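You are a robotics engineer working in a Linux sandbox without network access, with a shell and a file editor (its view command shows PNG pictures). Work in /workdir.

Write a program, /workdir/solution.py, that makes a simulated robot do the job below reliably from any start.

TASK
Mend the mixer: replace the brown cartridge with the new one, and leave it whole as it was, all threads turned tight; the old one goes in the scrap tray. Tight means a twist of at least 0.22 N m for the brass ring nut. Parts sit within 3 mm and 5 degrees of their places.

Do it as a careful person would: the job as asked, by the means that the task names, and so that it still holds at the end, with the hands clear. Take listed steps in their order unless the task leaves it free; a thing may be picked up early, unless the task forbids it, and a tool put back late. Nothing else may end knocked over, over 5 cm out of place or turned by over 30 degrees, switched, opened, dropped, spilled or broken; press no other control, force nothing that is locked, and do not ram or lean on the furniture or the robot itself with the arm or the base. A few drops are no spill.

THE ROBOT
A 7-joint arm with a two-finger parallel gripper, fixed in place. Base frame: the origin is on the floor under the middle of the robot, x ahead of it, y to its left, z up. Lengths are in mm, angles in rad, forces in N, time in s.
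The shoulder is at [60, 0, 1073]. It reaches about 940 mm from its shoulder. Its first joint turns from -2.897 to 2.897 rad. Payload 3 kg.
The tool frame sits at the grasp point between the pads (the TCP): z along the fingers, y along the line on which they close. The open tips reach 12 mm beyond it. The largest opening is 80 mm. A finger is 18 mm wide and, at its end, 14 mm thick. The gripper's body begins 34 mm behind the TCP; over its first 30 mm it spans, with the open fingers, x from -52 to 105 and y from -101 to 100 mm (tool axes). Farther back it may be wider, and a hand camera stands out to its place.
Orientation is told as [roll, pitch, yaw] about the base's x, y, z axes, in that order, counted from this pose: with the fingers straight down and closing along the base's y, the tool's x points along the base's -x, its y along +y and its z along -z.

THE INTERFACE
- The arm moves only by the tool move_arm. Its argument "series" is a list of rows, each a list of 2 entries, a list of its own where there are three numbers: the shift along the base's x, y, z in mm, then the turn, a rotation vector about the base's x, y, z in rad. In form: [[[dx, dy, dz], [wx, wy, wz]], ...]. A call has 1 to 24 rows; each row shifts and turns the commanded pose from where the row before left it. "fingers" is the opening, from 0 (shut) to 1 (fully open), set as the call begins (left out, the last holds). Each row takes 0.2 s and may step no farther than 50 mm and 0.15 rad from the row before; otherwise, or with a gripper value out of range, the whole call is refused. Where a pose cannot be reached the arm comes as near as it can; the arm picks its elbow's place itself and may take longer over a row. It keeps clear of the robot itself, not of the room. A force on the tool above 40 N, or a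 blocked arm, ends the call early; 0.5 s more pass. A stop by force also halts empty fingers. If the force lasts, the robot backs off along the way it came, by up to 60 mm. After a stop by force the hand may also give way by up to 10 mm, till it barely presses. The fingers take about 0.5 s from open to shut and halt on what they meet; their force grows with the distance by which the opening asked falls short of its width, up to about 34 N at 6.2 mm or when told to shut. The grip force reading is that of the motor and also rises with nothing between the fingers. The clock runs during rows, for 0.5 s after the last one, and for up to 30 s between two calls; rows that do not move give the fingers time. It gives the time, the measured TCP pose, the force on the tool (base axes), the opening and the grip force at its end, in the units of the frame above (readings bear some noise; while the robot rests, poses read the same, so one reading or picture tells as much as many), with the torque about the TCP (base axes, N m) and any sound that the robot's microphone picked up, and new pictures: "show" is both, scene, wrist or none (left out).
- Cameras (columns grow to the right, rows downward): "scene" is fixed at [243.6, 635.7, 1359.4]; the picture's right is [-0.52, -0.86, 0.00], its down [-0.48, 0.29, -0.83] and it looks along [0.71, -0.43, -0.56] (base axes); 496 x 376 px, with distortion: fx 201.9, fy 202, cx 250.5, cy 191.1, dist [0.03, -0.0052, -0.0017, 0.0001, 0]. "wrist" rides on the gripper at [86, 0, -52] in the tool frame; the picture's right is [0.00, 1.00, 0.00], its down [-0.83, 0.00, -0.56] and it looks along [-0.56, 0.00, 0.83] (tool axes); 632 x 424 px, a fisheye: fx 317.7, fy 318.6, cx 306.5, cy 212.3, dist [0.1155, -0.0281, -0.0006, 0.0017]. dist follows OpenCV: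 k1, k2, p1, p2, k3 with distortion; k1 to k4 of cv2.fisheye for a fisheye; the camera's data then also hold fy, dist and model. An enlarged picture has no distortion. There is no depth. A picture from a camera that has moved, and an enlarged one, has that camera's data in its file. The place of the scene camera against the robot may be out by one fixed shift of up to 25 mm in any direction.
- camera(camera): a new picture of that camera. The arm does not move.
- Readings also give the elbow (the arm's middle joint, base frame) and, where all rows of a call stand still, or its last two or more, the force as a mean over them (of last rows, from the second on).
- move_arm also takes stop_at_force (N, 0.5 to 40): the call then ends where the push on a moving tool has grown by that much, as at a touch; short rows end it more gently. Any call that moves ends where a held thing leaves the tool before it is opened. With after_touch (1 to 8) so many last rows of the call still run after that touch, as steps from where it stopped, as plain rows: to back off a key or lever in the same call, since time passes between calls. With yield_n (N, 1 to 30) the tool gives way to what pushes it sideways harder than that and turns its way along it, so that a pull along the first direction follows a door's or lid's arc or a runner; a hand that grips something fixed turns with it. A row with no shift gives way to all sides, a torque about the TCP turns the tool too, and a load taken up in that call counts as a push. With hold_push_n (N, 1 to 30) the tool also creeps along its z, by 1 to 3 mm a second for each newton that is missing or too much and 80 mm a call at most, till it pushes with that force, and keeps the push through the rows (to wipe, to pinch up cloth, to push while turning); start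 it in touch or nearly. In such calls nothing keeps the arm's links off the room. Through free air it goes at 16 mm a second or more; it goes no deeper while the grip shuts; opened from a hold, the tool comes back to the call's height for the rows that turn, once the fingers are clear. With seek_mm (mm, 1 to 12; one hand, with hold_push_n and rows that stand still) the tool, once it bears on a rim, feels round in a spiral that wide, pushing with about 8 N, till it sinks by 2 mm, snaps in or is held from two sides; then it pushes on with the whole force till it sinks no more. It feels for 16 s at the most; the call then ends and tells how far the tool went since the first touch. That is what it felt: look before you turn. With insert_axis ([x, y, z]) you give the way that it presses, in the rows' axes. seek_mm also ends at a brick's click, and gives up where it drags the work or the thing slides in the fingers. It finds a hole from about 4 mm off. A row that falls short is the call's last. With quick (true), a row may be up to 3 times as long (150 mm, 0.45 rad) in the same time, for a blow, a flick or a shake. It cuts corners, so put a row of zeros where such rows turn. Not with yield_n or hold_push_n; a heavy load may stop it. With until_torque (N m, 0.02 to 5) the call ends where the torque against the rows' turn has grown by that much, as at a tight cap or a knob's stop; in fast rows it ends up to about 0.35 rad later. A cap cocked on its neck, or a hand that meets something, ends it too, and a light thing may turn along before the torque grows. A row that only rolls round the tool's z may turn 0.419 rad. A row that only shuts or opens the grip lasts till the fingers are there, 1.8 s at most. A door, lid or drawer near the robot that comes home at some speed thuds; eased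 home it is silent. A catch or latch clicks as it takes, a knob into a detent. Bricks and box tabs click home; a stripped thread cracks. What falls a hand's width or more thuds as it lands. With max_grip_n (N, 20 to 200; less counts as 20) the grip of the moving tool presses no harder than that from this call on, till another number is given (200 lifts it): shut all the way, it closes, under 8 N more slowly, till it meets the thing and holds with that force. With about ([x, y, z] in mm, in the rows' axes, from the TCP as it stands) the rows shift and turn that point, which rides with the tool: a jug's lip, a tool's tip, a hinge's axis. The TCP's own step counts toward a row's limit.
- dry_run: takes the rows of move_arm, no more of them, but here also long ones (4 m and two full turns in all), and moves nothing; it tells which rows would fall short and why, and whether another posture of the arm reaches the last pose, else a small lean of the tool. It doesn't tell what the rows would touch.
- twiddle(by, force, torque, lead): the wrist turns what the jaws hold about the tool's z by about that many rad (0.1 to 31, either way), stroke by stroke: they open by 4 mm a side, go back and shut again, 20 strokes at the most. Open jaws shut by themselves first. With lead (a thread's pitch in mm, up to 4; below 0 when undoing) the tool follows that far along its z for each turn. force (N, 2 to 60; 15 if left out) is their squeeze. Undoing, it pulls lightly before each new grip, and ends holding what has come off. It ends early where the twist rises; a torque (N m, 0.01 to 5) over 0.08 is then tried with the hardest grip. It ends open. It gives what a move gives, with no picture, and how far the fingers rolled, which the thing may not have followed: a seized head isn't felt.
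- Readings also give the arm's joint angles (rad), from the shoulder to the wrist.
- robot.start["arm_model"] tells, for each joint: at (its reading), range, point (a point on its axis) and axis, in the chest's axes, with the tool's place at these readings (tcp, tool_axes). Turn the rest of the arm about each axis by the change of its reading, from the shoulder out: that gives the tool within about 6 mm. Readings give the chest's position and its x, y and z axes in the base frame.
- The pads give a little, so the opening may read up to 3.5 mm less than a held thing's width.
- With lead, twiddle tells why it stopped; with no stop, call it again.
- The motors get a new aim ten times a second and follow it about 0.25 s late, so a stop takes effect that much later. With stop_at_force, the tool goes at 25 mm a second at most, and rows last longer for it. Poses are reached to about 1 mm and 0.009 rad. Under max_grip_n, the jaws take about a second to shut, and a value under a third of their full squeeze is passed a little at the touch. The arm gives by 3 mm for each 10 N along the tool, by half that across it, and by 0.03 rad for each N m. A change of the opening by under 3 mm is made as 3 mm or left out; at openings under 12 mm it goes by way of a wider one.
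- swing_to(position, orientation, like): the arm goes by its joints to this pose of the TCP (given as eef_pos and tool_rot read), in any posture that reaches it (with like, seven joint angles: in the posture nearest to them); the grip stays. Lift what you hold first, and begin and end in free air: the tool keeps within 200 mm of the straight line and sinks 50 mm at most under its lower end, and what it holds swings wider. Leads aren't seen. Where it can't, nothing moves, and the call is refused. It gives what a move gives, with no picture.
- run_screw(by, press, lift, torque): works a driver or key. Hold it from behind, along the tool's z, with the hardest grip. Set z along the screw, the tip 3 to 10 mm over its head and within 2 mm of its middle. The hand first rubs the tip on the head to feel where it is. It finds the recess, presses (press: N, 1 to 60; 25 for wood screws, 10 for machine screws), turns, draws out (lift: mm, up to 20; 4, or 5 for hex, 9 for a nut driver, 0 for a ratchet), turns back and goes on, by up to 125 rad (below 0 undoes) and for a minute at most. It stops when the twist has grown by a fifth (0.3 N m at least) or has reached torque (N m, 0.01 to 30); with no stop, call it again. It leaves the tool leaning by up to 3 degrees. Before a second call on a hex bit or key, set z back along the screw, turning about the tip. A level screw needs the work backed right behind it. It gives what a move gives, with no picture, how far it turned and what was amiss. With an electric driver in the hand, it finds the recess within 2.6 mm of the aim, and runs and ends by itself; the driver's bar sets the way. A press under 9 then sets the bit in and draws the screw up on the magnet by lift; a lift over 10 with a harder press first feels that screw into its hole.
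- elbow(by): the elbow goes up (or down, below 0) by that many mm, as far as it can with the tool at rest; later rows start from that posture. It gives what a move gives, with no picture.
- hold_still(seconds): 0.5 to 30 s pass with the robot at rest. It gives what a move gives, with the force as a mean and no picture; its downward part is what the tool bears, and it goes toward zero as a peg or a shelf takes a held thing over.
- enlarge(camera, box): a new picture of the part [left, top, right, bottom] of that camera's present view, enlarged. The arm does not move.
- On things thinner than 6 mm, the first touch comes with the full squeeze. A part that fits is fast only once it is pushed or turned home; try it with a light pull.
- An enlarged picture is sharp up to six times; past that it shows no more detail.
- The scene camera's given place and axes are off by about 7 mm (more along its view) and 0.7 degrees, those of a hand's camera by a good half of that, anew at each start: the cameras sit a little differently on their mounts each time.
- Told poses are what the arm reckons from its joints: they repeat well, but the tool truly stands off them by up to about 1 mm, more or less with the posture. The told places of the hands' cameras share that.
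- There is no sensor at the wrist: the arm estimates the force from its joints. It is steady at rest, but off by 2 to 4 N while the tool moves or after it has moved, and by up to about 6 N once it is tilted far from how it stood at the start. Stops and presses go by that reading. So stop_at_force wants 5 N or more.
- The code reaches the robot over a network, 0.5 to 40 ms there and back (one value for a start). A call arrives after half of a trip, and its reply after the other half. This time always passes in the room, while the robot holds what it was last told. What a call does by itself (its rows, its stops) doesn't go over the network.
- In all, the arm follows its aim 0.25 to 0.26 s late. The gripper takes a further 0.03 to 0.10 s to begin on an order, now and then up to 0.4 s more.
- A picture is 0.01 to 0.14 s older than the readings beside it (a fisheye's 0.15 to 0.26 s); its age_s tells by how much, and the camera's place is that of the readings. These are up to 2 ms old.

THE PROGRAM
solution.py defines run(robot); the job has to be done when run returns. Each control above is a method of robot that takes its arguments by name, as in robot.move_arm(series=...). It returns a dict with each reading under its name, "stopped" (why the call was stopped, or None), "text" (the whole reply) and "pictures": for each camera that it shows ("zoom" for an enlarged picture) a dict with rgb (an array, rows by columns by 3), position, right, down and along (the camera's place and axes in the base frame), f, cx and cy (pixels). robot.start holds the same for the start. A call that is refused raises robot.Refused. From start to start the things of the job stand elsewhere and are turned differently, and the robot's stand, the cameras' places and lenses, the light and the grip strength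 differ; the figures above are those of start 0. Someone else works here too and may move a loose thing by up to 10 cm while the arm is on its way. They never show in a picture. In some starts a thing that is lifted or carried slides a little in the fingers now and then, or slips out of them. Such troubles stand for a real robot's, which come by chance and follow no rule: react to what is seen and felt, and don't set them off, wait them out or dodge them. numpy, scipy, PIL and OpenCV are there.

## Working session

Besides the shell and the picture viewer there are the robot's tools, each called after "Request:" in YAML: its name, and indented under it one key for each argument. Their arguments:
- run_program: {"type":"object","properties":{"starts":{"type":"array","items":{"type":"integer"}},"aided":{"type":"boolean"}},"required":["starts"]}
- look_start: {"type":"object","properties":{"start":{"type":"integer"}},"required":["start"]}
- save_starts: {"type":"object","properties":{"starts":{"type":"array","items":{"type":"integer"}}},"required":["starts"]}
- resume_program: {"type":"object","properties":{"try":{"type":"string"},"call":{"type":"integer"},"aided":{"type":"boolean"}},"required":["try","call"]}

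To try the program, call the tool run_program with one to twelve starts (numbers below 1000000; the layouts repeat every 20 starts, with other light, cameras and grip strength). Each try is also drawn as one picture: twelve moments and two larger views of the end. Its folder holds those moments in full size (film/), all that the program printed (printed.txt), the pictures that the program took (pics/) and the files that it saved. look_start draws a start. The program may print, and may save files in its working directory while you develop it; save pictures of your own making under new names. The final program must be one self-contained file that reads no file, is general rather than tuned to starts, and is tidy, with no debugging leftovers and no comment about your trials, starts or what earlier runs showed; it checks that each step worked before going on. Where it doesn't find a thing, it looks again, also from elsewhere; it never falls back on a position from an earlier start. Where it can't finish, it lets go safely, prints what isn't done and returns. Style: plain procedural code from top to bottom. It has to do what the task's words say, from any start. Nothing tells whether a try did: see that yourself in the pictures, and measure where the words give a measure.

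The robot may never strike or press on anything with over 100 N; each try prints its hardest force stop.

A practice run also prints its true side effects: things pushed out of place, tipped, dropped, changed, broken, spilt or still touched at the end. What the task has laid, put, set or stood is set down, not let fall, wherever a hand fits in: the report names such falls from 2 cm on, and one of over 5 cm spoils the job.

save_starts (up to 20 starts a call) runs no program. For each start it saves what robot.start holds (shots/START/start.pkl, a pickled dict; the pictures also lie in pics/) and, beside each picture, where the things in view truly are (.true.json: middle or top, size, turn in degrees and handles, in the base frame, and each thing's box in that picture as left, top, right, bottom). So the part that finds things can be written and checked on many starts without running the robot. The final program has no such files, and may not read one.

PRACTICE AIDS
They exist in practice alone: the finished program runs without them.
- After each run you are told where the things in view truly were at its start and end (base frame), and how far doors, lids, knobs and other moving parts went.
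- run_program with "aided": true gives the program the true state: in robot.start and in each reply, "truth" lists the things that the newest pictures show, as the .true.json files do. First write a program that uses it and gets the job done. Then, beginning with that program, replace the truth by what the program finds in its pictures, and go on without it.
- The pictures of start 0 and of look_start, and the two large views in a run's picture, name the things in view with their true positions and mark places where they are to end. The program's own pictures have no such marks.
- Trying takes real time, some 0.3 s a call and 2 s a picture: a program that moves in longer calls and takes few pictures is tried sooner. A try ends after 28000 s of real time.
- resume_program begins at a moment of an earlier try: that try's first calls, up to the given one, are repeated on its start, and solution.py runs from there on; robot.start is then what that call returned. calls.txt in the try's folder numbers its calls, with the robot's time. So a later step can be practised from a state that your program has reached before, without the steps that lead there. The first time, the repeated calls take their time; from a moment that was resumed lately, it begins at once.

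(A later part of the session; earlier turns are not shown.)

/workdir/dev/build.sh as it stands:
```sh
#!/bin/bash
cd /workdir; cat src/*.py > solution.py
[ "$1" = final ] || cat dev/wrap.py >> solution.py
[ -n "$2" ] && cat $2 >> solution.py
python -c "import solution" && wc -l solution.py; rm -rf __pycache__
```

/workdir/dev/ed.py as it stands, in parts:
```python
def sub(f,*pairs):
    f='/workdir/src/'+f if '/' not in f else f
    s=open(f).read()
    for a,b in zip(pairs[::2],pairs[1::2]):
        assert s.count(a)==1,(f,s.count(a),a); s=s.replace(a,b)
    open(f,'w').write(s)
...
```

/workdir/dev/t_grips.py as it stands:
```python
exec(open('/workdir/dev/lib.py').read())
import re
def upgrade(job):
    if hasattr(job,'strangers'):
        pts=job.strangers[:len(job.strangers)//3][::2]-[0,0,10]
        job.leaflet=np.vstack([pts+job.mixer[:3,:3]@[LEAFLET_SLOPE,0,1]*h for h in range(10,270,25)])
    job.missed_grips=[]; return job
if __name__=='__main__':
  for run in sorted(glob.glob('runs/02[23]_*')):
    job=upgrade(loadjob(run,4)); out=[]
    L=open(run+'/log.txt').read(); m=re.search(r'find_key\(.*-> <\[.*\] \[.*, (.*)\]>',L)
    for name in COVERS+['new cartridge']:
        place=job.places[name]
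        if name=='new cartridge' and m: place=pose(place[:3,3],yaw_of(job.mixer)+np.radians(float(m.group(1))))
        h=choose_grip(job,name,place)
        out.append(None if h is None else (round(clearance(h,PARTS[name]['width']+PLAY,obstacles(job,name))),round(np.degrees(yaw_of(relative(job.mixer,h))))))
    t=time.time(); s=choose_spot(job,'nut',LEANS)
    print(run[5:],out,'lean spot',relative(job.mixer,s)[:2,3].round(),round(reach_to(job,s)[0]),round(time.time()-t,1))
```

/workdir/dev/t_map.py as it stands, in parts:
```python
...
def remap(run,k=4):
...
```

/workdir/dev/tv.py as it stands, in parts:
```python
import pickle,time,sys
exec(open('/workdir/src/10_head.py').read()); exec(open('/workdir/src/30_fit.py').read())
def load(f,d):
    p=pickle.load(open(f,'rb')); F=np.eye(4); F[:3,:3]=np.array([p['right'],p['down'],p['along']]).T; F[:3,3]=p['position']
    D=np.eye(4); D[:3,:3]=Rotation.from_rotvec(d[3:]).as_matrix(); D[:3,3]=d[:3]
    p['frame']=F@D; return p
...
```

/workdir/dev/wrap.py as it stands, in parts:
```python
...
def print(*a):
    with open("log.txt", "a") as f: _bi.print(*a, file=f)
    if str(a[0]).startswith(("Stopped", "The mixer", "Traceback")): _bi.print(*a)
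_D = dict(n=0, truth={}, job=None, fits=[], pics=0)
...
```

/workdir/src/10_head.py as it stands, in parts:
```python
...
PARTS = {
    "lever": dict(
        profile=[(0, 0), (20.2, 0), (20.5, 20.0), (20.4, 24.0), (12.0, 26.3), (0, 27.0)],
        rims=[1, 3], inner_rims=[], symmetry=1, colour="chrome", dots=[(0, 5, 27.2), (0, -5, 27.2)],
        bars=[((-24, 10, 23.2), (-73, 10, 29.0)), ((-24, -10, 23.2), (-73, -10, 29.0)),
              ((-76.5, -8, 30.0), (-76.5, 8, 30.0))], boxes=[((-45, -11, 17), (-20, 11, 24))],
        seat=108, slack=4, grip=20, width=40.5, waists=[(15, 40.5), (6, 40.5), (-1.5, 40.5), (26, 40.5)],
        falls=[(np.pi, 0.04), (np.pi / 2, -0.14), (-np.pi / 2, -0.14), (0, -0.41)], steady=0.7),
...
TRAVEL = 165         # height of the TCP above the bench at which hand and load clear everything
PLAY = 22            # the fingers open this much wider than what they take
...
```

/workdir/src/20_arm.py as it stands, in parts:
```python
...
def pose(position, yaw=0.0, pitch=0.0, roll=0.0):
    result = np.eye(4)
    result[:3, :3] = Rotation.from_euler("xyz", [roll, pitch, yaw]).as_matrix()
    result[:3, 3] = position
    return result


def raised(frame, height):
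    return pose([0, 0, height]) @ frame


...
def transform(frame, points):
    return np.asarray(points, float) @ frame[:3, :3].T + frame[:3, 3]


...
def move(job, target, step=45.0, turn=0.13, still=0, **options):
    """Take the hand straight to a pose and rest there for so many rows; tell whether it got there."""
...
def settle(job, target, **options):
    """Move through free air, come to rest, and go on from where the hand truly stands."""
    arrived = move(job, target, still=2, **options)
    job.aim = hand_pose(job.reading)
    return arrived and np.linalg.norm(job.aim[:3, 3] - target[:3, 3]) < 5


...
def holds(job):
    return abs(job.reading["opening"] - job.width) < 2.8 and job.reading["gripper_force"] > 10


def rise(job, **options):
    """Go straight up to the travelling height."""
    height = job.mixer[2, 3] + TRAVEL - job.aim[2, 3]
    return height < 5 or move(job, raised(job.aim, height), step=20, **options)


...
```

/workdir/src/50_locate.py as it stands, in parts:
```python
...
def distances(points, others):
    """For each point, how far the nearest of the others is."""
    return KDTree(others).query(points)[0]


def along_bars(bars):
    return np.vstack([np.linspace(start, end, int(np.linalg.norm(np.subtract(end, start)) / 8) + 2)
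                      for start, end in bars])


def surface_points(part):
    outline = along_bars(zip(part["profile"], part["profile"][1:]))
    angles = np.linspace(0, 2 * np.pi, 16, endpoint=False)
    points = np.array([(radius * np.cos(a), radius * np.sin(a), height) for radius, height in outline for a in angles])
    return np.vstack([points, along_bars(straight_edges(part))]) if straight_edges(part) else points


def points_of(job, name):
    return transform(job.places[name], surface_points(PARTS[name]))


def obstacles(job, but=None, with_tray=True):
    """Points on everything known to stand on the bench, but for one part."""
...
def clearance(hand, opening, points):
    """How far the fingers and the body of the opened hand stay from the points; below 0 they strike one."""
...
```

```bash
cd /workdir && cat src/60_work.py; cat /tmp/t.py
```

```text
# ---------------------------------------------------------------- handling the parts

def shut(job):
    move(job, job.aim, still=5, fingers=0.0, max_grip_n=100)
    return holds(job)


def approach(job, hand, opening):
    """Bring the fingers, opened that wide, to stand ready before a pose; tell whether they got there."""
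    travel(job, drawn_back(hand, 40), fingers=opening / 80)
    return settle(job, drawn_back(hand, 40), step=25 if is_upright(hand) else 10)


def grip(job, name, hand, width, play=PLAY):
    """Bring the open fingers down round a part of that width and shut them; tell whether they hold it."""
    job.load, job.width, job.play = name, width, play
    if approach(job, hand, width + play) and move(job, hand, step=5, still=1, stop_at_force=12) and shut(job):
        return True
    job.missed_grips.append(hand)
    return False


def lift(job, slow_part):
    return move(job, drawn_back(job.aim, slow_part), step=3) and rise(job) and holds(job)


def let_go(job):
    """Take the push off, open the fingers and rise."""
    if job.reading["force"][2] > 6:
        move(job, raised(job.aim, job.reading["force"][2] / 2.5), step=5)
    open_to(job, job.width + job.play)
    if not is_upright(job.aim):
        move(job, drawn_back(job.aim, 40), step=8)
    rise(job)


def set_down(job, name, spot, held):
    """Lower the held part on to a spot until it touches, and let go; tell whether it rests there."""
    hand, rests = spot @ np.linalg.inv(held), False
    if holds(job):
        settle(job, raised(hand, 16), step=25)
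    if holds(job):
        job.places[name] = spot
        if move(job, raised(hand, -12), step=2.5, stop_at_force=7) and holds(job):
            raise RuntimeError(f"there is nothing to stand the {name} on")
        rests = holds(job) and abs(job.aim[2, 3] - hand[2, 3]) < 6
    let_go(job)
    return rests


def draw_out(job, name):
    """Lay the shut fingers lightly on a part that cannot be gripped, and slide it into the open."""
    hand, shift = choose_drag(job, name)
    if approach(job, hand, 0):
        move(job, drawn_back(hand, 8), step=5, stop_at_force=10)
        move(job, raised(hand, -6), step=1.5, stop_at_force=7)
        move(job, pose(shift) @ job.aim, step=4, stop_at_force=20)
        job.places[name] = pose(np.r_[job.aim[:2, 3] - hand[:2, 3], 0]) @ job.places[name]
    job.missed_grips.append(hand)
    move(job, drawn_back(job.aim, 40), step=8)
    rise(job)


def set_right(job, name):
    """Move a fallen or hemmed-in part into the open, and turn it towards upright as far as the hand can lean."""
    part, choice = PARTS[name], choose_leaning_grip(job, name)
    if choice is None:
        draw_out(job, name)
        return
    held = relative(choice[0], job.places[name])
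    if not (grip(job, name, *choice, PLAY / 2) and lift(job, 30)):
        let_go(job)
        return
    lean, tilt = righting_lean(part, held)
    point = choose_spot(job, name, [lean] if tilt < part["steady"] else LEANS)
    spot = pose(point[:3, 3], reach_to(job, point)[1] + np.pi / 2, lean) @ held
    spot = raised(spot, point[2, 3] - transform(spot, surface_points(part))[:, 2].min())
    travel(job, spot @ np.linalg.inv(held))
    set_down(job, name, spot, held)


def check_neighbours(job, name):
    """Look again at the loose parts that lie close to this one, as it may have pushed them."""
    for other, place in job.places.items():
        if other != name and not is_on_mixer(job, place):
            if distances(points_of(job, name), points_of(job, other)).min() < 20:
                locate(job, other)


def pick_up(job, name):
    """Lift the upright part and return its yaw against the hand; None if that failed or it had to be set right."""
    check_neighbours(job, name)
    part, place = PARTS[name], job.places[name]
    on_mixer = is_on_mixer(job, place)
    if "cartridge" in name and is_upright(place) and not on_mixer:
        place = find_key(job, place)
    hand = choose_grip(job, name, place) if is_upright(place) else None
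    if hand is None:
        set_right(job, name)
        return None
    taken = unscrew_nut(job) if name == "nut" and on_mixer else grip(job, name, hand, part["width"])
    if taken and lift(job, 28 if on_mixer else 12):
        yaw = wrap(yaw_of(place) - yaw_of(hand))
        return 0.0 if not part["symmetry"] else yaw if abs(yaw) < 1.7 else wrap(yaw, 2 * np.pi / part["symmetry"])
    let_go(job)
    return None


def park(job, name, yaw):
    """Stand the held part on a free spot of the bench; tell whether that worked."""
    spot = choose_spot(job, name)
    if name != "lever":
        spot = spot @ pose([0, 0, 0], yaw)
    travel(job, spot @ pose([0, 0, 0], -yaw))
    return holds(job) and set_down(job, name, spot, pose_in_hand(job, name, yaw))


def regrip_nut(job, turn, rise_of_nut):
    """Open, swing the hand to that turn against the mixer, and grip the nut again."""
    hand = job.homes["nut"] @ pose([0, 0, PARTS["nut"]["grip"] + rise_of_nut], turn)
    open_to(job, job.width + job.play)
    settle(job, hand)
    return shut(job)


def turn_nut(job, angle, speed, shift=0.0, **options):
    """Turn the held nut about the mixer's axis, following its thread and shifted along it."""
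    screw = pose([0, 0, angle / (2 * np.pi) * THREAD_PITCH + shift], angle)
    return move(job, job.mixer @ screw @ relative(job.mixer, job.aim), turn=speed, **options)


def unscrew_nut(job):
    """Undo the nut stroke by stroke, under a light pull, until it comes away in the fingers."""
    height = max(job.places["nut"][2, 3] - job.homes["nut"][2, 3], 0)
    hand = job.homes["nut"] @ pose([0, 0, PARTS["nut"]["grip"] + height], -STROKE)
    if not grip(job, "nut", hand, PARTS["nut"]["width"]):
        return False
    for _ in range(16):
        move(job, raised(job.aim, 3.5), step=2)
        turn_nut(job, 2 * STROKE, 0.1)
        if not holds(job):
            return False
        height = min(height + STROKE / np.pi * THREAD_PITCH, 4.5)
        if job.reading["force"][2] > -4 and move(job, raised(job.aim, 10), step=2, stop_at_force=10):
            return True
        if not regrip_nut(job, -STROKE, height):
            return False
    raise RuntimeError("the nut does not come off")


def tighten_nut(job):
    """Screw the nut that rests on the thread down until it is tight; tell whether it got so."""
    move(job, raised(job.aim, -2), step=2)
    turned = 0.0
    while turned < 12 * np.pi:
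        before = wrap(yaw_of(job.aim) - yaw_of(job.mixer))
        if before < 0.3 - STROKE:
            if not regrip_nut(job, STROKE, max(3 - turned / (2 * np.pi) * THREAD_PITCH, 0)):
                return False
            move(job, raised(job.aim, -1.5), step=2)
            continue
        if not turn_nut(job, -STROKE - before, 0.1 if turned < 4 * np.pi else 0.05, until_torque=0.25):
            for _ in range(8):
                if job.reading["torque"][2] > TIGHT:
                    return holds(job)
                turn_nut(job, -0.03, 0.03, still=1)
        turned += before - wrap(yaw_of(job.aim) - yaw_of(job.mixer))
    return False


def lower_into_place(job, name, yaw):
    """Lower the held part on to its seat, a little aside if it catches; return the hand's height for the seat, or None."""
    home = job.homes[name]
    for x, y in ((0, 0), (0, 0), (1, 0), (-1, 0), (0, 1), (0, -1), (2, 0), (-2, 0)):
        travel(job, home @ pose([0, 0, 0], -yaw))
        if not holds(job):
            return None
        job.places[name] = home
        hand = home @ np.linalg.inv(pose_in_hand(job, name, yaw)) @ pose([x, y, 0])
        if settle(job, raised(hand, 33), step=15) and settle(job, raised(hand, 30)):
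            move(job, raised(hand, -5), step=2.5, stop_at_force=9)
        if not holds(job):
            return None
        if job.reading["eef_pos"][2] - hand[2, 3] < PARTS[name]["slack"]:
            return hand[2, 3]
    return None


def press_home(job, name, height):
    """Push the held part down until it snaps in or bears firmly; tell whether it reached its seat."""
    for _ in range(20):
        if "snap" in job.heard or job.reading["force"][2] > 31:
            break
        move(job, raised(job.aim, -2), step=1)
    return holds(job) and ("snap" in job.heard or job.reading["eef_pos"][2] - height < 2)


def install(job, name, yaw):
    """Bring the held part to the mixer and make it fast there; tell whether it felt right."""
    job.heard = ""
    height = lower_into_place(job, name, yaw)
    if height is None:
        if rise(job) and holds(job):
            park(job, name, yaw)
        return False
    seated = tighten_nut(job) if name == "nut" else name == "ring" or press_home(job, name, height)
    let_go(job)
    return seated


# ---------------------------------------------------------------- the steps of the job

def survey(job, _):
    find_mixer(job)
    job.homes = {name: raised(job.mixer, part["seat"]) for name, part in PARTS.items()}
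    job.places = {name: job.homes[name] for name in COVERS + ["old cartridge"]}
    map_bench(job)


def take_off(job, name):
    if name == "ring":
        job.homes[name] = job.homes[name] @ pose([0, 0, 0], yaw_of(relative(job.mixer, locate(job, name))))
        job.places[name] = job.homes[name]
    for _ in range(TRIES):
        yaw = pick_up(job, name)
        if yaw is not None and park(job, name, yaw):
            return
        place = locate(job, name)
        if is_upright(place) and not is_on_mixer(job, place) and not is_in_tray(job, place):
            return
    raise RuntimeError(f"the {name} does not come off")


def scrap(job, name):
    for attempt in range(TRIES):
        yaw, was_set_down = pick_up(job, name), False
        if yaw is not None:
            job.bore_is_free = True
            job.tray = find_tray(job)
            if holds(job):
                held = pose_in_hand(job, name, yaw)
                spot = choose_tray_spot(job, held)
                travel(job, spot @ np.linalg.inv(held))
                was_set_down = set_down(job, name, spot, held)
                job.tray = find_tray(job)
        if is_in_tray(job, locate(job, name)) and (was_set_down or attempt > 3):
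            return
    raise RuntimeError(f"the {name} is not in the tray")


def put_on(job, name):
    locate(job, name)
    for _ in range(TRIES):
        yaw = pick_up(job, name)
        felt_right = yaw is not None and install(job, name, yaw)
        offset = relative(job.homes[name], locate(job, name))[:3, 3]
        if felt_right and np.linalg.norm(offset) < 2.5:
            return
    raise RuntimeError(f"the {name} does not go home")


def give_up(job):
    """Stand what is held on the bench if that can be done, and leave the hand open and clear."""
    try:
        if holds(job) and rise(job, stop_at_force=15):
            park(job, job.load, 0.0)
    except (RuntimeError, job.robot.Refused):
        move(job, raised(job.aim, job.mixer[2, 3] + 14 - job.aim[2, 3]), step=5, stop_at_force=7)
    open_to(job, 80)
    if job.mixer is not None:
        rise(job)


def run(robot):
    start = robot.start
    lens = dict(start["pictures"]["wrist"], frame=camera_pose(start["pictures"]["wrist"]))
    job = SimpleNamespace(
        robot=robot, reading=start, aim=hand_pose(start), heard="", lens=lens, mount=np.eye(4),
        camera_in_hand=relative(hand_pose(start), lens["frame"]),
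        shoulder=np.add(start["chest position"], start["arm_model"]["point"][0]),
        mixer=None, tray=None, leaflet=np.empty((0, 3)), places={}, bore_is_free=False,
        load=None, width=np.inf, play=PLAY, slipped_at=None, missed_grips=[])
    steps = ([(survey, "bench")] + [(take_off, name) for name in COVERS] + [(scrap, "old cartridge")]
             + [(put_on, name) for name in ["new cartridge"] + COVERS[::-1]])
    for index, (step, name) in enumerate(steps):
        try:
            step(job, name)
        except (RuntimeError, robot.Refused) as trouble:
            give_up(job)
            left = ", ".join(f"{step.__name__.replace('_', ' ')} the {name}" for step, name in steps[index:])
            print(f"Stopped because {trouble}. Not done: {left}.")
            return
    settle(job, raised(job.aim, 60))
    print("The mixer is mended and the old cartridge is in the scrap tray.")
exec(open("/workdir/dev/t_map.py").read().rsplit("\nif __name__",1)[0])
job=loadjob('runs/027_start44',-1); job.missed_grips=[]
can_reach=lambda *a: True
def tst(name,xy,fall=None,yaw=0):
    keep=job.places[name]; floor=job.mixer@pose([*xy,7*(abs(xy[0])<45 and abs(xy[1])<60)],yaw)
    job.places[name]=floor@resting(PARTS[name],*fall) if fall else floor
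    t=time.time(); g=choose_grip(job,name,job.places[name]) if not fall else None
    c=choose_leaning_grip(job,name) if g is None else None
    d=None
    if g is None and c is None:
        try: d=choose_drag(job,name)
        except RuntimeError: d='NONE'
    f=lambda h: np.r_[relative(job.mixer,h)[:3,3],np.degrees(Rotation.from_matrix(relative(job.mixer,h)[:3,:3]).as_euler('xyz')[1:])].round().astype(int).tolist()
    print(name,xy,fall and round(fall[0],1),yaw,'grip' if g is not None else '',('lean',f(c[0]),c[1],round(righting_lean(PARTS[name],relative(c[0],job.places[name]))[1],2)) if c else '',d if d is None or d=='NONE' else ('drag',f(d[0]),(job.mixer[:3,:3].T@d[1]).round()),round(time.time()-t,1),flush=True)
    job.places[name]=keep
for n in ('lever','dome','ring'): job.places[n]=job.mixer@pose([-50,400+60*len(n),0])
for xy in ((-71,49),(-70,32),(-130,0),(0,45),(0,78),(63,0)): tst('ring',xy)
for xy in ((-70,40),(0,50),(0,86),(70,0)): tst('nut',xy); tst('nut',xy,UPSIDE_DOWN)
for xy in ((-75,42),(0,53),(72,0)): tst('dome',xy); tst('dome',xy,ON_ITS_SIDE)
for fall in PARTS['lever']['falls']: tst('lever',(0,250),fall)
tst('lever',(-70,40)); tst('lever',(0,50),None,-1.5)
job.places['new cartridge']=job.mixer@pose([-50,700,0]); job.places['nut']=job.places['ring']
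for y in (0,0.7): tst('old cartridge',(-73,31),None,y); tst('old cartridge',(0,43),None,y)
for y in (0,1.57,3.14): tst('old cartridge',(-75,50),ON_ITS_SIDE,y); tst('old cartridge',(0,85),ON_ITS_SIDE,y)
```

```bash
cd /workdir && cat dev/ed.py && python - <<'EOF'
import sys; sys.path.insert(0,'dev')
s=open('src/50_locate.py').read()
old=s[s.index("def surface_points(part):"):s.index("def points_of(job, name):")]
new='''def surface_points(part):
    angles = np.linspace(0, 2 * np.pi, 16, endpoint=False)
    groups = [np.stack([radius * np.cos(angles), radius * np.sin(angles), 0 * angles + height], -1)
              for radius, height in points_along(zip(part["profile"], part["profile"][1:]))]
    groups += [points_along([bar]) for bar in part.get("bars", [])]
    groups += [list(product(*(points_along([ends]) for ends in zip(*box)))) for box in part.get("boxes", [])]
    return np.vstack(groups)


'''
s=s.replace(old,new)
s=s.replace('''def along_bars(bars):
    return np.vstack([np.linspace(start, end, int(np.linalg.norm(np.subtract(end, start)) / 8) + 2)
                      for start, end in bars])''','''def points_along(bars):
    return np.concatenate([np.linspace(start, end, int(np.linalg.norm(np.subtract(end, start)) / 8) + 2)
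                           for start, end in bars])''')
s=s.replace("along_bars(","points_along(")
open('src/50_locate.py','w').write(s)
EOF
grep -n "along_bars\|straight_edges" src/*.py dev/*.py; head -20 dev/t_map.py; OMP_NUM_THREADS=1 python /tmp/t.py
```

```text
def sub(f,*pairs):
    f='/workdir/src/'+f if '/' not in f else f
    s=open(f).read()
    for a,b in zip(pairs[::2],pairs[1::2]):
        assert s.count(a)==1,(f,s.count(a),a); s=s.replace(a,b)
    open(f,'w').write(s)
def between(f,a,b,new):
    f='/workdir/src/'+f; s=open(f).read(); i=s.index(a); j=s.index(b,i+1) if b else len(s); open(f,'w').write(s[:i]+new+s[j:])
src/30_fit.py:9:def straight_edges(part):
src/30_fit.py:37:    curves, bars = [], straight_edges(part)
exec(open('/workdir/dev/t_grips.py').read().split("if __name__")[0])
def remap(run,k=4):
    job=upgrade(loadjob(run,k))
    ps=[p for p in (loadp(run,i) for i in ids(run)[:22]) if p.get('model')=='fisheye' and p['mixer'] is not None][:3]
    it=iter(ps); G=globals(); keep={n:G[n] for n in ('lookout','locate')}; old=dict(job.places); first=loadjob(run,0).places
    job.reading=dict(job.reading,opening=80); job.places=dict(first); job.leaflet=np.empty((0,3))
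    G['lookout']=lambda *a: next(it)
    def loc(job,n): job.places[n]=first[n]
    G['locate']=loc
    map_bench(job); G.update(keep); job.places=old; return job
if __name__=='__main__':
  ims=[]
  for run in sorted(sum((glob.glob(a) for a in sys.argv[1:]),[])):
    job=remap(run)
    im=np.dstack([job.table*60+job.bare*100]*3).astype(np.uint8)
    P=map_points(job,0); d=np.hypot(P[...,0]-job.shoulder[0],P[...,1]-job.shoulder[1])
    for r in (330,650,750): im[abs(d-r)<2.5]=(255,100,0)
    o=transform(np.linalg.inv(job.mixer),obstacles(job))
    for x,y,z in o:
        i,j=int((y+640)/4),int((x+400)/4)
ring (-71, 49) None 0  ('lean', [-71, 49, 17, 43, 135], 32.7, np.float64(0.0)) None 1.2
ring (-70, 32) None 0   ('drag', [-70, 32, 26, -34, -68], array([-42.,  42.,   0.])) 1.3
ring (-130, 0) None 0  ('lean', [-130, 0, 17, -26, -6], 32.7, np.float64(0.0)) None 1.2
ring (0, 45) None 0  ('lean', [0, 45, 24, 52, 90], 32.7, np.float64(0.0)) None 1.1
ring (0, 78) None 0  ('lean', [0, 78, 16, -9, -90], 32.7, np.float64(0.0)) None 1.0
ring (63, 0) None 0   NONE 2.0
nut (-70, 40) None 0  ('lean', [-70, 40, 23, -35, -79], 47.3, np.float64(0.0)) None 1.9
nut (-70, 40) 3.1 0   ('drag', [-70, 40, 28, 0, -23], array([-42.,  42.,   0.])) 1.9
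nut (0, 50) None 0  ('lean', [0, 50, 30, -35, -73], 47.3, np.float64(0.0)) None 1.8
nut (0, 50) 3.1 0  ('lean', [0, 50, 24, -35, -84], 47.3, np.float64(1.62)) None 1.8
nut (0, 86) None 0 grip  None 0.0
nut (0, 86) 3.1 0  ('lean', [0, 86, 17, -35, -79], 47.3, np.float64(1.62)) None 1.9
nut (70, 0) None 0   NONE 3.0
nut (70, 0) 3.1 0   NONE 2.8
dome (-75, 42) None 0  ('lean', [-75, 42, 25, -26, -73], 51.3, np.float64(0.0)) None 1.8
dome (-75, 42) 1.6 0   ('drag', [-75, 42, 65, 0, -68], array([-42.,  42.,   0.])) 0.1
dome (0, 53) None 0  ('lean', [0, 53, 32, -35, -79], 51.3, np.float64(0.0)) None 1.8
dome (0, 53) 1.6 0  ('lean', [0, 52, 34, 52, 90], 51.3, np.float64(1.57)) None 0.1
dome (72, 0) None 0   NONE 2.7
dome (72, 0) 1.6 0   NONE 1.0
lever (0, 250) 3.1 0  ('lean', [1, 250, 28, -35, 90], 40.5, np.float64(1.62)) None 0.0
lever (0, 250) 1.6 0  ('lean', [0, 265, 20, -35, 90], 40.5, np.float64(0.05)) None 0.0
lever (0, 250) -1.6 0  ('lean', [0, 235, 20, -35, -90], 40.5, np.float64(0.05)) None 0.0
lever (0, 250) 0 0  ('lean', [-1, 250, 22, 0, 6], 40.5, np.float64(0.0)) None 0.3
lever (-70, 40) None 0   ('drag', [-70, 40, 42, 0, -23], array([-42.,  42.,   0.])) 1.3
lever (0, 50) None -1.5   ('drag', [0, 50, 52, -34, -90], array([ 0., 60.,  0.])) 1.4
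old cartridge (-73, 31) None 0 grip  None 0.0
old cartridge (0, 43) None 0 grip  None 0.0
old cartridge (-73, 31) None 0.7  ('lean', [-73, 31, 62, 0, -90], 12, np.float64(0.0)) None 1.4
old cartridge (0, 43) None 0.7  ('lean', [0, 43, 31, 52, 79], 35.5, np.float64(0.0)) None 1.4
old cartridge (-75, 50) 1.6 0   ('drag', [-75, 50, 47, 0, -45], array([-23.,  55.,   0.])) 0.1
old cartridge (0, 85) 1.6 0  ('lean', [0, 85, 18, 0, -90], 35.5, np.float64(1.57)) None 0.1
old cartridge (-75, 50) 1.6 1.57   ('drag', [-75, 50, 47, 0, -45], array([-23.,  55.,   0.])) 0.1
old cartridge (0, 85) 1.6 1.57   ('drag', [0, 85, 47, 0, -90], array([ 0., 60.,  0.])) 0.1
old cartridge (-75, 50) 1.6 3.14  ('lean', [-75, 88, 18, -26, -90], 12, np.float64(0.2)) None 0.1
old cartridge (0, 85) 1.6 3.14  ('lean', [0, 85, 18, -35, -90], 35.5, np.float64(0.05)) None 0.1
```

```bash
cd /workdir && python - <<'EOF'
import sys; sys.path.insert(0,'dev')
from ed import *
sub('10_head.py',"waists=[(15, 40.5), (6, 40.5), (-1.5, 40.5), (26, 40.5)]","waists=[(height, 40.5) for height in (15, 6, 2, -1.5, 26)]")
EOF
cat > /tmp/t2.py <<'EOF'
exec(open("/workdir/dev/t_map.py").read().rsplit("\nif __name__",1)[0])
import json
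for run in sorted(glob.glob('runs/022_*')+glob.glob('runs/023_*')):
    job=remap(run)
    L=transform(np.linalg.inv(job.mixer),job.leaflet); L=L[L[:,2]<12]
    near=L[abs(L[:,1])<110]
    n=int(run.split('start')[1])%20
    t=json.load(open(glob.glob(f'shots/{n}/pics/*scene*.true.json')[0]))
    t=t if isinstance(t,list) else t.get('things',t)
    lf=[x for x in t if 'leaf' in json.dumps(x) or 'card' in json.dumps(x)]
    s=''
    for x in lf:
        p=x.get('middle') or x.get('top'); s=str(transform(np.linalg.inv(job.mixer),p).round())+str(x.get('size'))
    print(run, len(L), near[:,0].min().round() if len(near) else None, np.linalg.norm(L[:,:2],axis=1).min().round(), s)
EOF
OMP_NUM_THREADS=1 python /tmp/t2.py
```

```text
runs/022_start20 609 86.0 87.0 
runs/022_start21 631 86.0 87.0 
runs/022_start22 617 82.0 86.0 
runs/022_start23 603 131.0 131.0 
runs/022_start24 614 86.0 86.0 
runs/022_start25 623 94.0 94.0 
runs/022_start26 619 122.0 122.0 
runs/022_start27 584 134.0 134.0 
runs/023_start28 620 138.0 138.0 
runs/023_start29 584 214.0 214.0 
runs/023_start30 629 90.0 90.0 
runs/023_start31 611 122.0 134.0 
runs/023_start32 601 174.0 174.0 
runs/023_start33 636 130.0 130.0 
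runs/023_start34 628 98.0 98.0 
runs/023_start35 566 218.0 224.0 
runs/023_start36 616 86.0 87.0 
runs/023_start37 613 90.0 90.0 
runs/023_start38 617 130.0 130.0 
runs/023_start39 578 178.0 186.0 
```

```bash
cd /workdir && ls shots shots/4 shots/4/pics; cat shots/4/pics/*scene*.true.json | head -c 2500; echo; python dev/t_map.py 'runs/022_start2[0-5]' >/dev/null 2>&1; ls runs/022_start24 | head -30
```

```text
shots:
0
1
10
11
12
13
14
15
16
17
18
19
2
3
4
5
6
7
8
9

shots/4:
pics
start.pkl

shots/4/pics:
000_scene.json
000_scene.png
000_scene.true.json
000_wrist.json
000_wrist.png
000_wrist.true.json
{"time_s": 0.0, "things": [{"name": "cartridge", "centre": [355.0, 514.0, 774.0], "size": [35.0, 38.0, 68.0], "yaw": 137.0, "tilt": 0, "foot_top_z": [740.0, 808.0], "box": [144, 289, 165, 312]}, {"name": "chrome dome", "centre": [549.0, 408.0, 830.0], "size": [52.0, 52.0, 31.0], "yaw": -45.0, "tilt": 0, "foot_top_z": [814.0, 845.0], "box": [108, 209, 132, 230]}, {"name": "chrome lever", "centre": [530.0, 388.0, 864.0], "size": [42.0, 98.0, 31.0], "yaw": -45.0, "tilt": 0, "foot_top_z": [848.0, 879.0], "box": [104, 197, 145, 220]}, {"name": "scrap tray", "top": [592.0, 220.0, 744.0], "size": [124.0, 104.0], "yaw": -59.0}]}
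calls.txt
film
film.png
fits.pkl
job_126.pkl
job_145.pkl
job_188.pkl
job_257.pkl
job_282.pkl
job_29.pkl
job_41.pkl
job_61.pkl
job_76.pkl
log.txt
p002.pkl
p002.png
p004.pkl
p004.png
p006.pkl
p006.png
p008.pkl
p008.png
p010.pkl
p010.png
p012.pkl
p012.png
p014.pkl
p014.png
p016.pkl
p016.png
```

View /tmp/m.png

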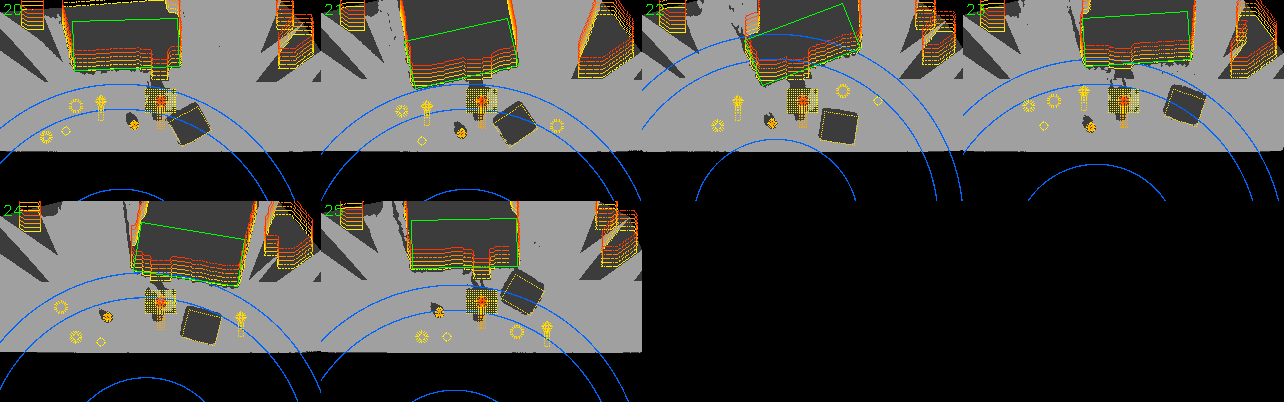

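```bash
cd /workdir && cat dev/wrap.py dev/hl.sh && cat > dev/x_drop2.py <<'EOF'


_rng = {}
_DROP = dict(p=0.45, names=None, most=1)
_travel0 = travel
def travel(job, hand, *a, **k):
    if "r" not in _rng: _rng["r"] = np.random.default_rng(int(job.lens["rgb"].astype(int).sum()) + _DROP.get("seed", 0)); _rng["n"] = {}
    r = _rng["r"]
    key = (job.load, job.bore_is_free)
    if (holds(job) and job.play == PLAY and np.linalg.norm(hand[:2, 3] - job.aim[:2, 3]) > 50 and _rng["n"].get(key, 0) < _DROP["most"]
            and (not _DROP["names"] or job.load in _DROP["names"])):
        _rng["n"][key] = _rng["n"].get(key, 0) + 1
        if r.random() < _DROP["p"]:
            rise(job)
            rad = max(p[0] for p in PARTS[job.load]["profile"])
            others = obstacles(job, but=job.load)
            for _ in range(50):
                xy = [r.uniform(-105, -50), r.choice([-1, 1]) * (14 + rad + r.uniform(3, 12))] if r.random() < 0.7 else [r.uniform(-20, 10), r.choice([-1, 1]) * (25 + rad + r.uniform(3, 8))]
                mine = lambda h: transform(h @ pose([0, 0, -PARTS[job.load]["grip"]]), surface_points(PARTS[job.load]))
                for z in range(int(PARTS[job.load]["grip"]) + 9, 130, 3):
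                    mid = job.mixer @ pose([*xy, z])
                    if clearance(mid, 80, others) > 4 and distances(mine(mid), others).min() > 2: break
                else: continue
                break
            settle(job, raised(mid, TRAVEL - z)); move(job, mid, step=15, still=2, stop_at_force=15)
            move(job, job.aim, still=3, fingers=1.0); rise(job); move(job, job.aim, fingers=0.0, still=3)
            job.slipped_at = job.aim
            print("  EVENT", _D["n"], "DROP left the tool", job.load, np.round(xy), z)
            return False
    return _travel0(job, hand, *a, **k)
EOF
dev/build.sh dev dev/x_drop2.py
```

```text
# ================================================================ development logging
import pickle as _pk, time as _tm, traceback as _tb
import builtins as _bi
_LOG = []
def print(*a):
    with open("log.txt", "a") as f: _bi.print(*a, file=f)
    if str(a[0]).startswith(("Stopped", "The mixer", "Traceback")): _bi.print(*a)
_D = dict(n=0, truth={}, job=None, fits=[], pics=0)
_NAMES = {"lever": "chrome lever", "dome": "chrome dome", "ring": "red limit ring", "nut": "brass ring nut",
          "old cartridge": "brown cartridge", "new cartridge": "cartridge"}
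def _fmt(v):
    if isinstance(v, np.ndarray) and v.shape == (4, 4):
        job = _D["job"]
        T = v if job is None or job.mixer is None or np.linalg.norm(v[:3, 3]) < 200 else relative(job.mixer, v)
        return f"<{np.round(T[:3,3],1).tolist()} {np.round(np.degrees(Rotation.from_matrix(T[:3,:3]).as_euler('xyz')),1).tolist()}>"
    if isinstance(v, (tuple, list)): return "(" + ", ".join(_fmt(a) for a in v[:3]) + ")"
    if isinstance(v, np.ndarray): return str(np.round(v, 2).tolist()) if v.size < 8 else f"array{v.shape}"
    if isinstance(v, float): return f"{v:.2f}"
    if isinstance(v, (dict, SimpleNamespace)): return "."
    return str(v)
def _true(name):
    t = _D["truth"].get(_NAMES.get(name, name)); job = _D["job"]
    if not t or job.mixer is None: return ""
    p = transform(np.linalg.inv(job.mixer), [*t["centre"][:2], t["foot_top_z"][0]])
    yaw = (t["yaw"] + 90 - np.degrees(yaw_of(job.mixer)) + 180) % 360 - 180
    back = {"lever": 28.3, "old cartridge": -1.5, "new cartridge": -1.5}.get(name, 0)
    p[:2] += back * np.array([np.cos(np.radians(yaw)), np.sin(np.radians(yaw))])
    return f" TRUE {np.round(p,1).tolist()} yaw {yaw:.0f} tilt {t['tilt']}"
class _Robot:
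    def __init__(s, r): s.r = r; s.start = r.start; s.Refused = r.Refused
    def __getattr__(s, k):
        def f(**a):
            o = getattr(s.r, k)(**a); _D["n"] += 1
            if o.get("truth"): _D["truth"] = {t["name"]: t for t in o["truth"] if "centre" in t}
            if k == "dry_run" and "would fall short" in o: print("      dry", o["text"][:200].replace("\n", " | "))
            if k == "move_arm":
                extra = [l for l in o["text"].split("\n") if not l.startswith(("joints allow", "stopped in", "mean force", "stops so far")) and l.split(":")[0] not in ("time", "eef_pos", "tool_rot", "force", "torque", "opening", "gripper_force", "joint angles", "elbow", "chest position", "chest axes")]
                sh = np.sum([r[0] for r in a["series"]], 0); tu = np.sum([r[1] for r in a["series"]], 0)
                if o["stopped"] and "as much as was asked" not in o["stopped"] and "torque" not in o["stopped"][:60]: print("  EVENT", _D["n"], o["stopped"][:70], _fmt(hand_pose(o)))
                print(f"      #{_D['n']} t{o['time']} d{np.round(sh,1).tolist()} w{tu[2]:.2f}", {x: round(y, 2) if isinstance(y, float) else y for x, y in a.items() if x != "series"} or "", _fmt(hand_pose(o)), "F", o["force"], "Tz", o["torque"][2], "o", o["opening"], o["gripper_force"], ("STOP " + o["stopped"][:90]) if o["stopped"] else "", extra or "")
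            return o
        return f
def _trace(fn):
    f = globals()[fn]
    def g(*a, **k):
        if a and isinstance(a[0], SimpleNamespace): _D["job"] = a[0]
        names = [x for x in a if isinstance(x, str)]
        if fn in ("take_off", "put_on", "scrap", "survey"): print("=====", fn, *names)
        t = _tm.process_time(); r = f(*a, **k)
        print(f"  {fn}({', '.join(_fmt(x) for x in a[1:])}) -> {_fmt(r)}" + (_true(names[0]) if names and fn in ("inspect", "locate", "pose_in_hand") else _true("new cartridge") if fn == "find_key" else ""), f"[#{_D['n']} cpu {_tm.process_time()-t:.1f}]")
        if fn == "pose_in_hand": print("      world", _fmt(hand_pose(a[0].reading) @ r))
        if fn == "find_mixer":
            print("   mixer", np.round(a[0].mixer[:3, 3], 2), np.degrees(yaw_of(a[0].mixer)).round(2), "mount", _fmt(a[0].mount), _true("dome"))
        if fn in ("survey", "take_off", "put_on", "scrap"):
            _pk.dump({k: v for k, v in vars(a[0]).items() if k != "robot"}, open(f"job_{_D['n']}.pkl", "wb"))
        return r
    g.__name__ = fn; globals()[fn] = g
for _fn in "find_mixer measure_mixer map_bench tray_in find_tray part_candidates inspect search_for locate find_key pose_in_hand choose_grip choose_leaning_grip can_reach choose_drag draw_out set_right choose_spot choose_tray_spot grip pick_up set_down park unscrew_nut tighten_nut lower_into_place press_home install survey take_off scrap put_on give_up".split():
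    if _fn in globals(): _trace(_fn)
_look, _fit, _share, _adjust, _run = look, fit_part, colour_share, adjust, run
def look(job, *a):
    p = _look(job, *a); p["id"] = _D["n"]
    cv2.imwrite(f"p{_D['n']:03d}.png", p["rgb"][::-1, ::-1, ::-1])
    _pk.dump(dict({k: v for k, v in p.items() if k != "rgb"}, truth=_D["truth"], mixer=job.mixer, wb=job.white_balance, opening=job.reading["opening"]), open(f"p{_D['n']:03d}.pkl", "wb"))
    return p
def fit_part(picture, part, guess, search, spread):
    r = _fit(picture, part, guess, search, spread)
    name = [n for n, p in PARTS.items() if p["profile"][-1] == part["profile"][-1] and p["colour"] == part.get("colour", p["colour"])][-1]
    print(f"    fit p{picture['id']:03d} {name} {_fmt(r[0])} match {r[1]:.2f}")
    _D["fits"].append(dict(id=picture["id"], name=name, guess=guess, search=search.astype(np.float32) if len(search) < 20000 else None, spread=spread, place=r[0], match=r[1]))
    _pk.dump(_D["fits"], open("fits.pkl", "wb"))
    return r
def colour_share(*a):
    r = _share(*a); print(f"    share {r:.2f}"); return r
def adjust(s, m):
    r = _adjust(s, m); print("    adjust", len(s), np.round(r[0][:3, 3], 2), np.degrees(yaw_of(r[0])).round(2), _fmt(r[1]), round(r[2], 3)); return r
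def run(robot):
    try: _run(_Robot(robot))
    except Exception: print(_tb.format_exc())
    try:
        o = robot.camera(camera="scene")
        for t in o.get("truth") or []: print("END", t)
    except Exception: pass
#!/bin/bash
# high-level log without the routine lines
grep -v "^      #\|^    fit\|^    share\|^    adjust\|^      world\|^END\|pose_in_hand\|tray_in\|find_tray\|part_candidates\|can_reach.*True" $1/log.txt | sed 's/ cpu [0-9.]*\]/]/; s/\.0\b//g' | cut -c1-${2:-200}
1355 solution.py
```

Request:
run_program:
  starts: [47,48,49,50]
  aided: true

```text
start 47: the program ran to its end; ended at 182 s after 96 calls; force stops 0; side effects: none; picture: runs/028_start47/film.png
truly, at the start (base frame, mm): cartridge middle [511.0, 275.0, 774.0], turned 14.0 degrees; chrome dome middle [655.0, 302.0, 830.0], turned -45.0 degrees; chrome lever middle [636.0, 282.0, 864.0], turned -45.0 degrees; scrap tray top [684.0, 165.0, 744.0], turned -80.0 degrees
truly, at the end (base frame, mm): cartridge middle [511.0, 275.0, 774.0], turned 14.0 degrees; red limit ring middle [593.0, 209.0, 757.0], turned -132.0 degrees; brass ring nut middle [655.0, 302.0, 824.0], turned -45.0 degrees; chrome dome middle [487.0, 449.0, 756.0], turned -45.0 degrees; chrome lever middle [595.0, 407.0, 756.0], turned 42.0 degrees; brown cartridge middle [656.0, 303.0, 832.0], turned -45.0 degrees; scrap tray top [684.0, 165.0, 744.0], turned -80.0 degrees; scrap tray middle [684.0, 165.0, 753.0], turned -80.0 degrees; tap leaflet middle [875.0, 482.0, 873.0], turned -32.0 degrees
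Stopped because the ring lies where the hand cannot get at it. Not done: take off the ring, take off the nut, scrap the old cartridge, put on the new cartridge, put on the nut, put on the ring, put on the dome, put on the lever.

start 48: the program ran to its end; ended at 660 s after 231 calls; force stops 0; side effects: none; picture: runs/028_start48/film.png
truly, at the start (base frame, mm): cartridge middle [522.0, 395.0, 774.0], turned 125.0 degrees; chrome dome middle [655.0, 373.0, 830.0], turned -45.0 degrees; chrome lever middle [636.0, 353.0, 864.0], turned -45.0 degrees; scrap tray top [749.0, 248.0, 744.0], turned -58.0 degrees
truly, at the end (base frame, mm): cartridge middle [524.0, 399.0, 774.0], turned 119.0 degrees; red limit ring middle [655.0, 373.0, 837.0], turned -45.0 degrees; chrome dome middle [655.0, 373.0, 830.0], turned -45.0 degrees; chrome lever middle [485.0, 345.0, 753.0], turned 153.0 degrees; brown cartridge middle [656.0, 374.0, 832.0], turned -45.0 degrees; scrap tray top [749.0, 248.0, 744.0], turned -58.0 degrees; scrap tray middle [749.0, 248.0, 753.0], turned -58.0 degrees; tap leaflet middle [881.0, 551.0, 873.0], turned -36.0 degrees
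Stopped because the lever does not come off. Not done: take off the lever, take off the dome, take off the ring, take off the nut, scrap the old cartridge, put on the new cartridge, put on the nut, put on the ring, put on the dome, put on the lever.

start 49: the program ran to its end; ended at 175 s after 97 calls; force stops 0; side effects: none; picture: runs/028_start49/film.png
truly, at the start (base frame, mm): cartridge middle [498.0, 403.0, 774.0], turned -18.0 degrees; chrome dome middle [691.0, 267.0, 830.0], turned -45.0 degrees; chrome lever middle [671.0, 247.0, 864.0], turned -45.0 degrees; scrap tray top [793.0, 9.0, 744.0], turned -41.0 degrees
truly, at the end (base frame, mm): cartridge middle [498.0, 403.0, 774.0], turned -18.0 degrees; red limit ring middle [686.0, 214.0, 751.0], turned -34.0 degrees; brass ring nut middle [691.0, 267.0, 824.0], turned -45.0 degrees; chrome dome middle [498.0, 278.0, 756.0], turned -45.0 degrees; chrome lever middle [616.0, 152.0, 756.0], turned -74.0 degrees; brown cartridge middle [692.0, 268.0, 832.0], turned -45.0 degrees; scrap tray top [793.0, 9.0, 744.0], turned -41.0 degrees; scrap tray middle [793.0, 9.0, 753.0], turned -41.0 degrees; tap leaflet middle [1009.0, 421.0, 873.0], turned -38.0 degrees
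Stopped because the ring lies where the hand cannot get at it. Not done: take off the ring, take off the nut, scrap the old cartridge, put on the new cartridge, put on the nut, put on the ring, put on the dome, put on the lever.

start 50: the program ran to its end; ended at 1026 s after 228 calls; force stops 0; side effects: none; picture: runs/028_start50/film.png
truly, at the start (base frame, mm): cartridge middle [472.0, 125.0, 774.0], turned -96.0 degrees; chrome dome middle [627.0, -150.0, 830.0], turned -90.0 degrees; chrome lever middle [599.0, -150.0, 864.0], turned -90.0 degrees; scrap tray top [611.0, -376.0, 744.0], turned -85.0 degrees; scrap tray middle [611.0, -376.0, 753.0], turned -85.0 degrees
truly, at the end (base frame, mm): cartridge middle [472.0, 125.0, 774.0], turned -96.0 degrees; red limit ring middle [627.0, -150.0, 837.0], turned -90.0 degrees; brass ring nut middle [627.0, -150.0, 824.0], turned -90.0 degrees; chrome dome middle [627.0, -150.0, 830.0], turned -90.0 degrees; chrome lever middle [597.0, 72.0, 757.0], turned -17.0 degrees; brown cartridge middle [628.0, -150.0, 832.0], turned -90.0 degrees; scrap tray top [611.0, -376.0, 744.0], turned -85.0 degrees; tap leaflet middle [874.0, -243.0, 873.0], turned -83.0 degrees; scrap tray middle [611.0, -376.0, 753.0], turned -85.0 degrees
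Stopped because the lever was not found. Not done: take off the lever, take off the dome, take off the ring, take off the nut, scrap the old cartridge, put on the new cartridge, put on the nut, put on the ring, put on the dome, put on the lever.
```

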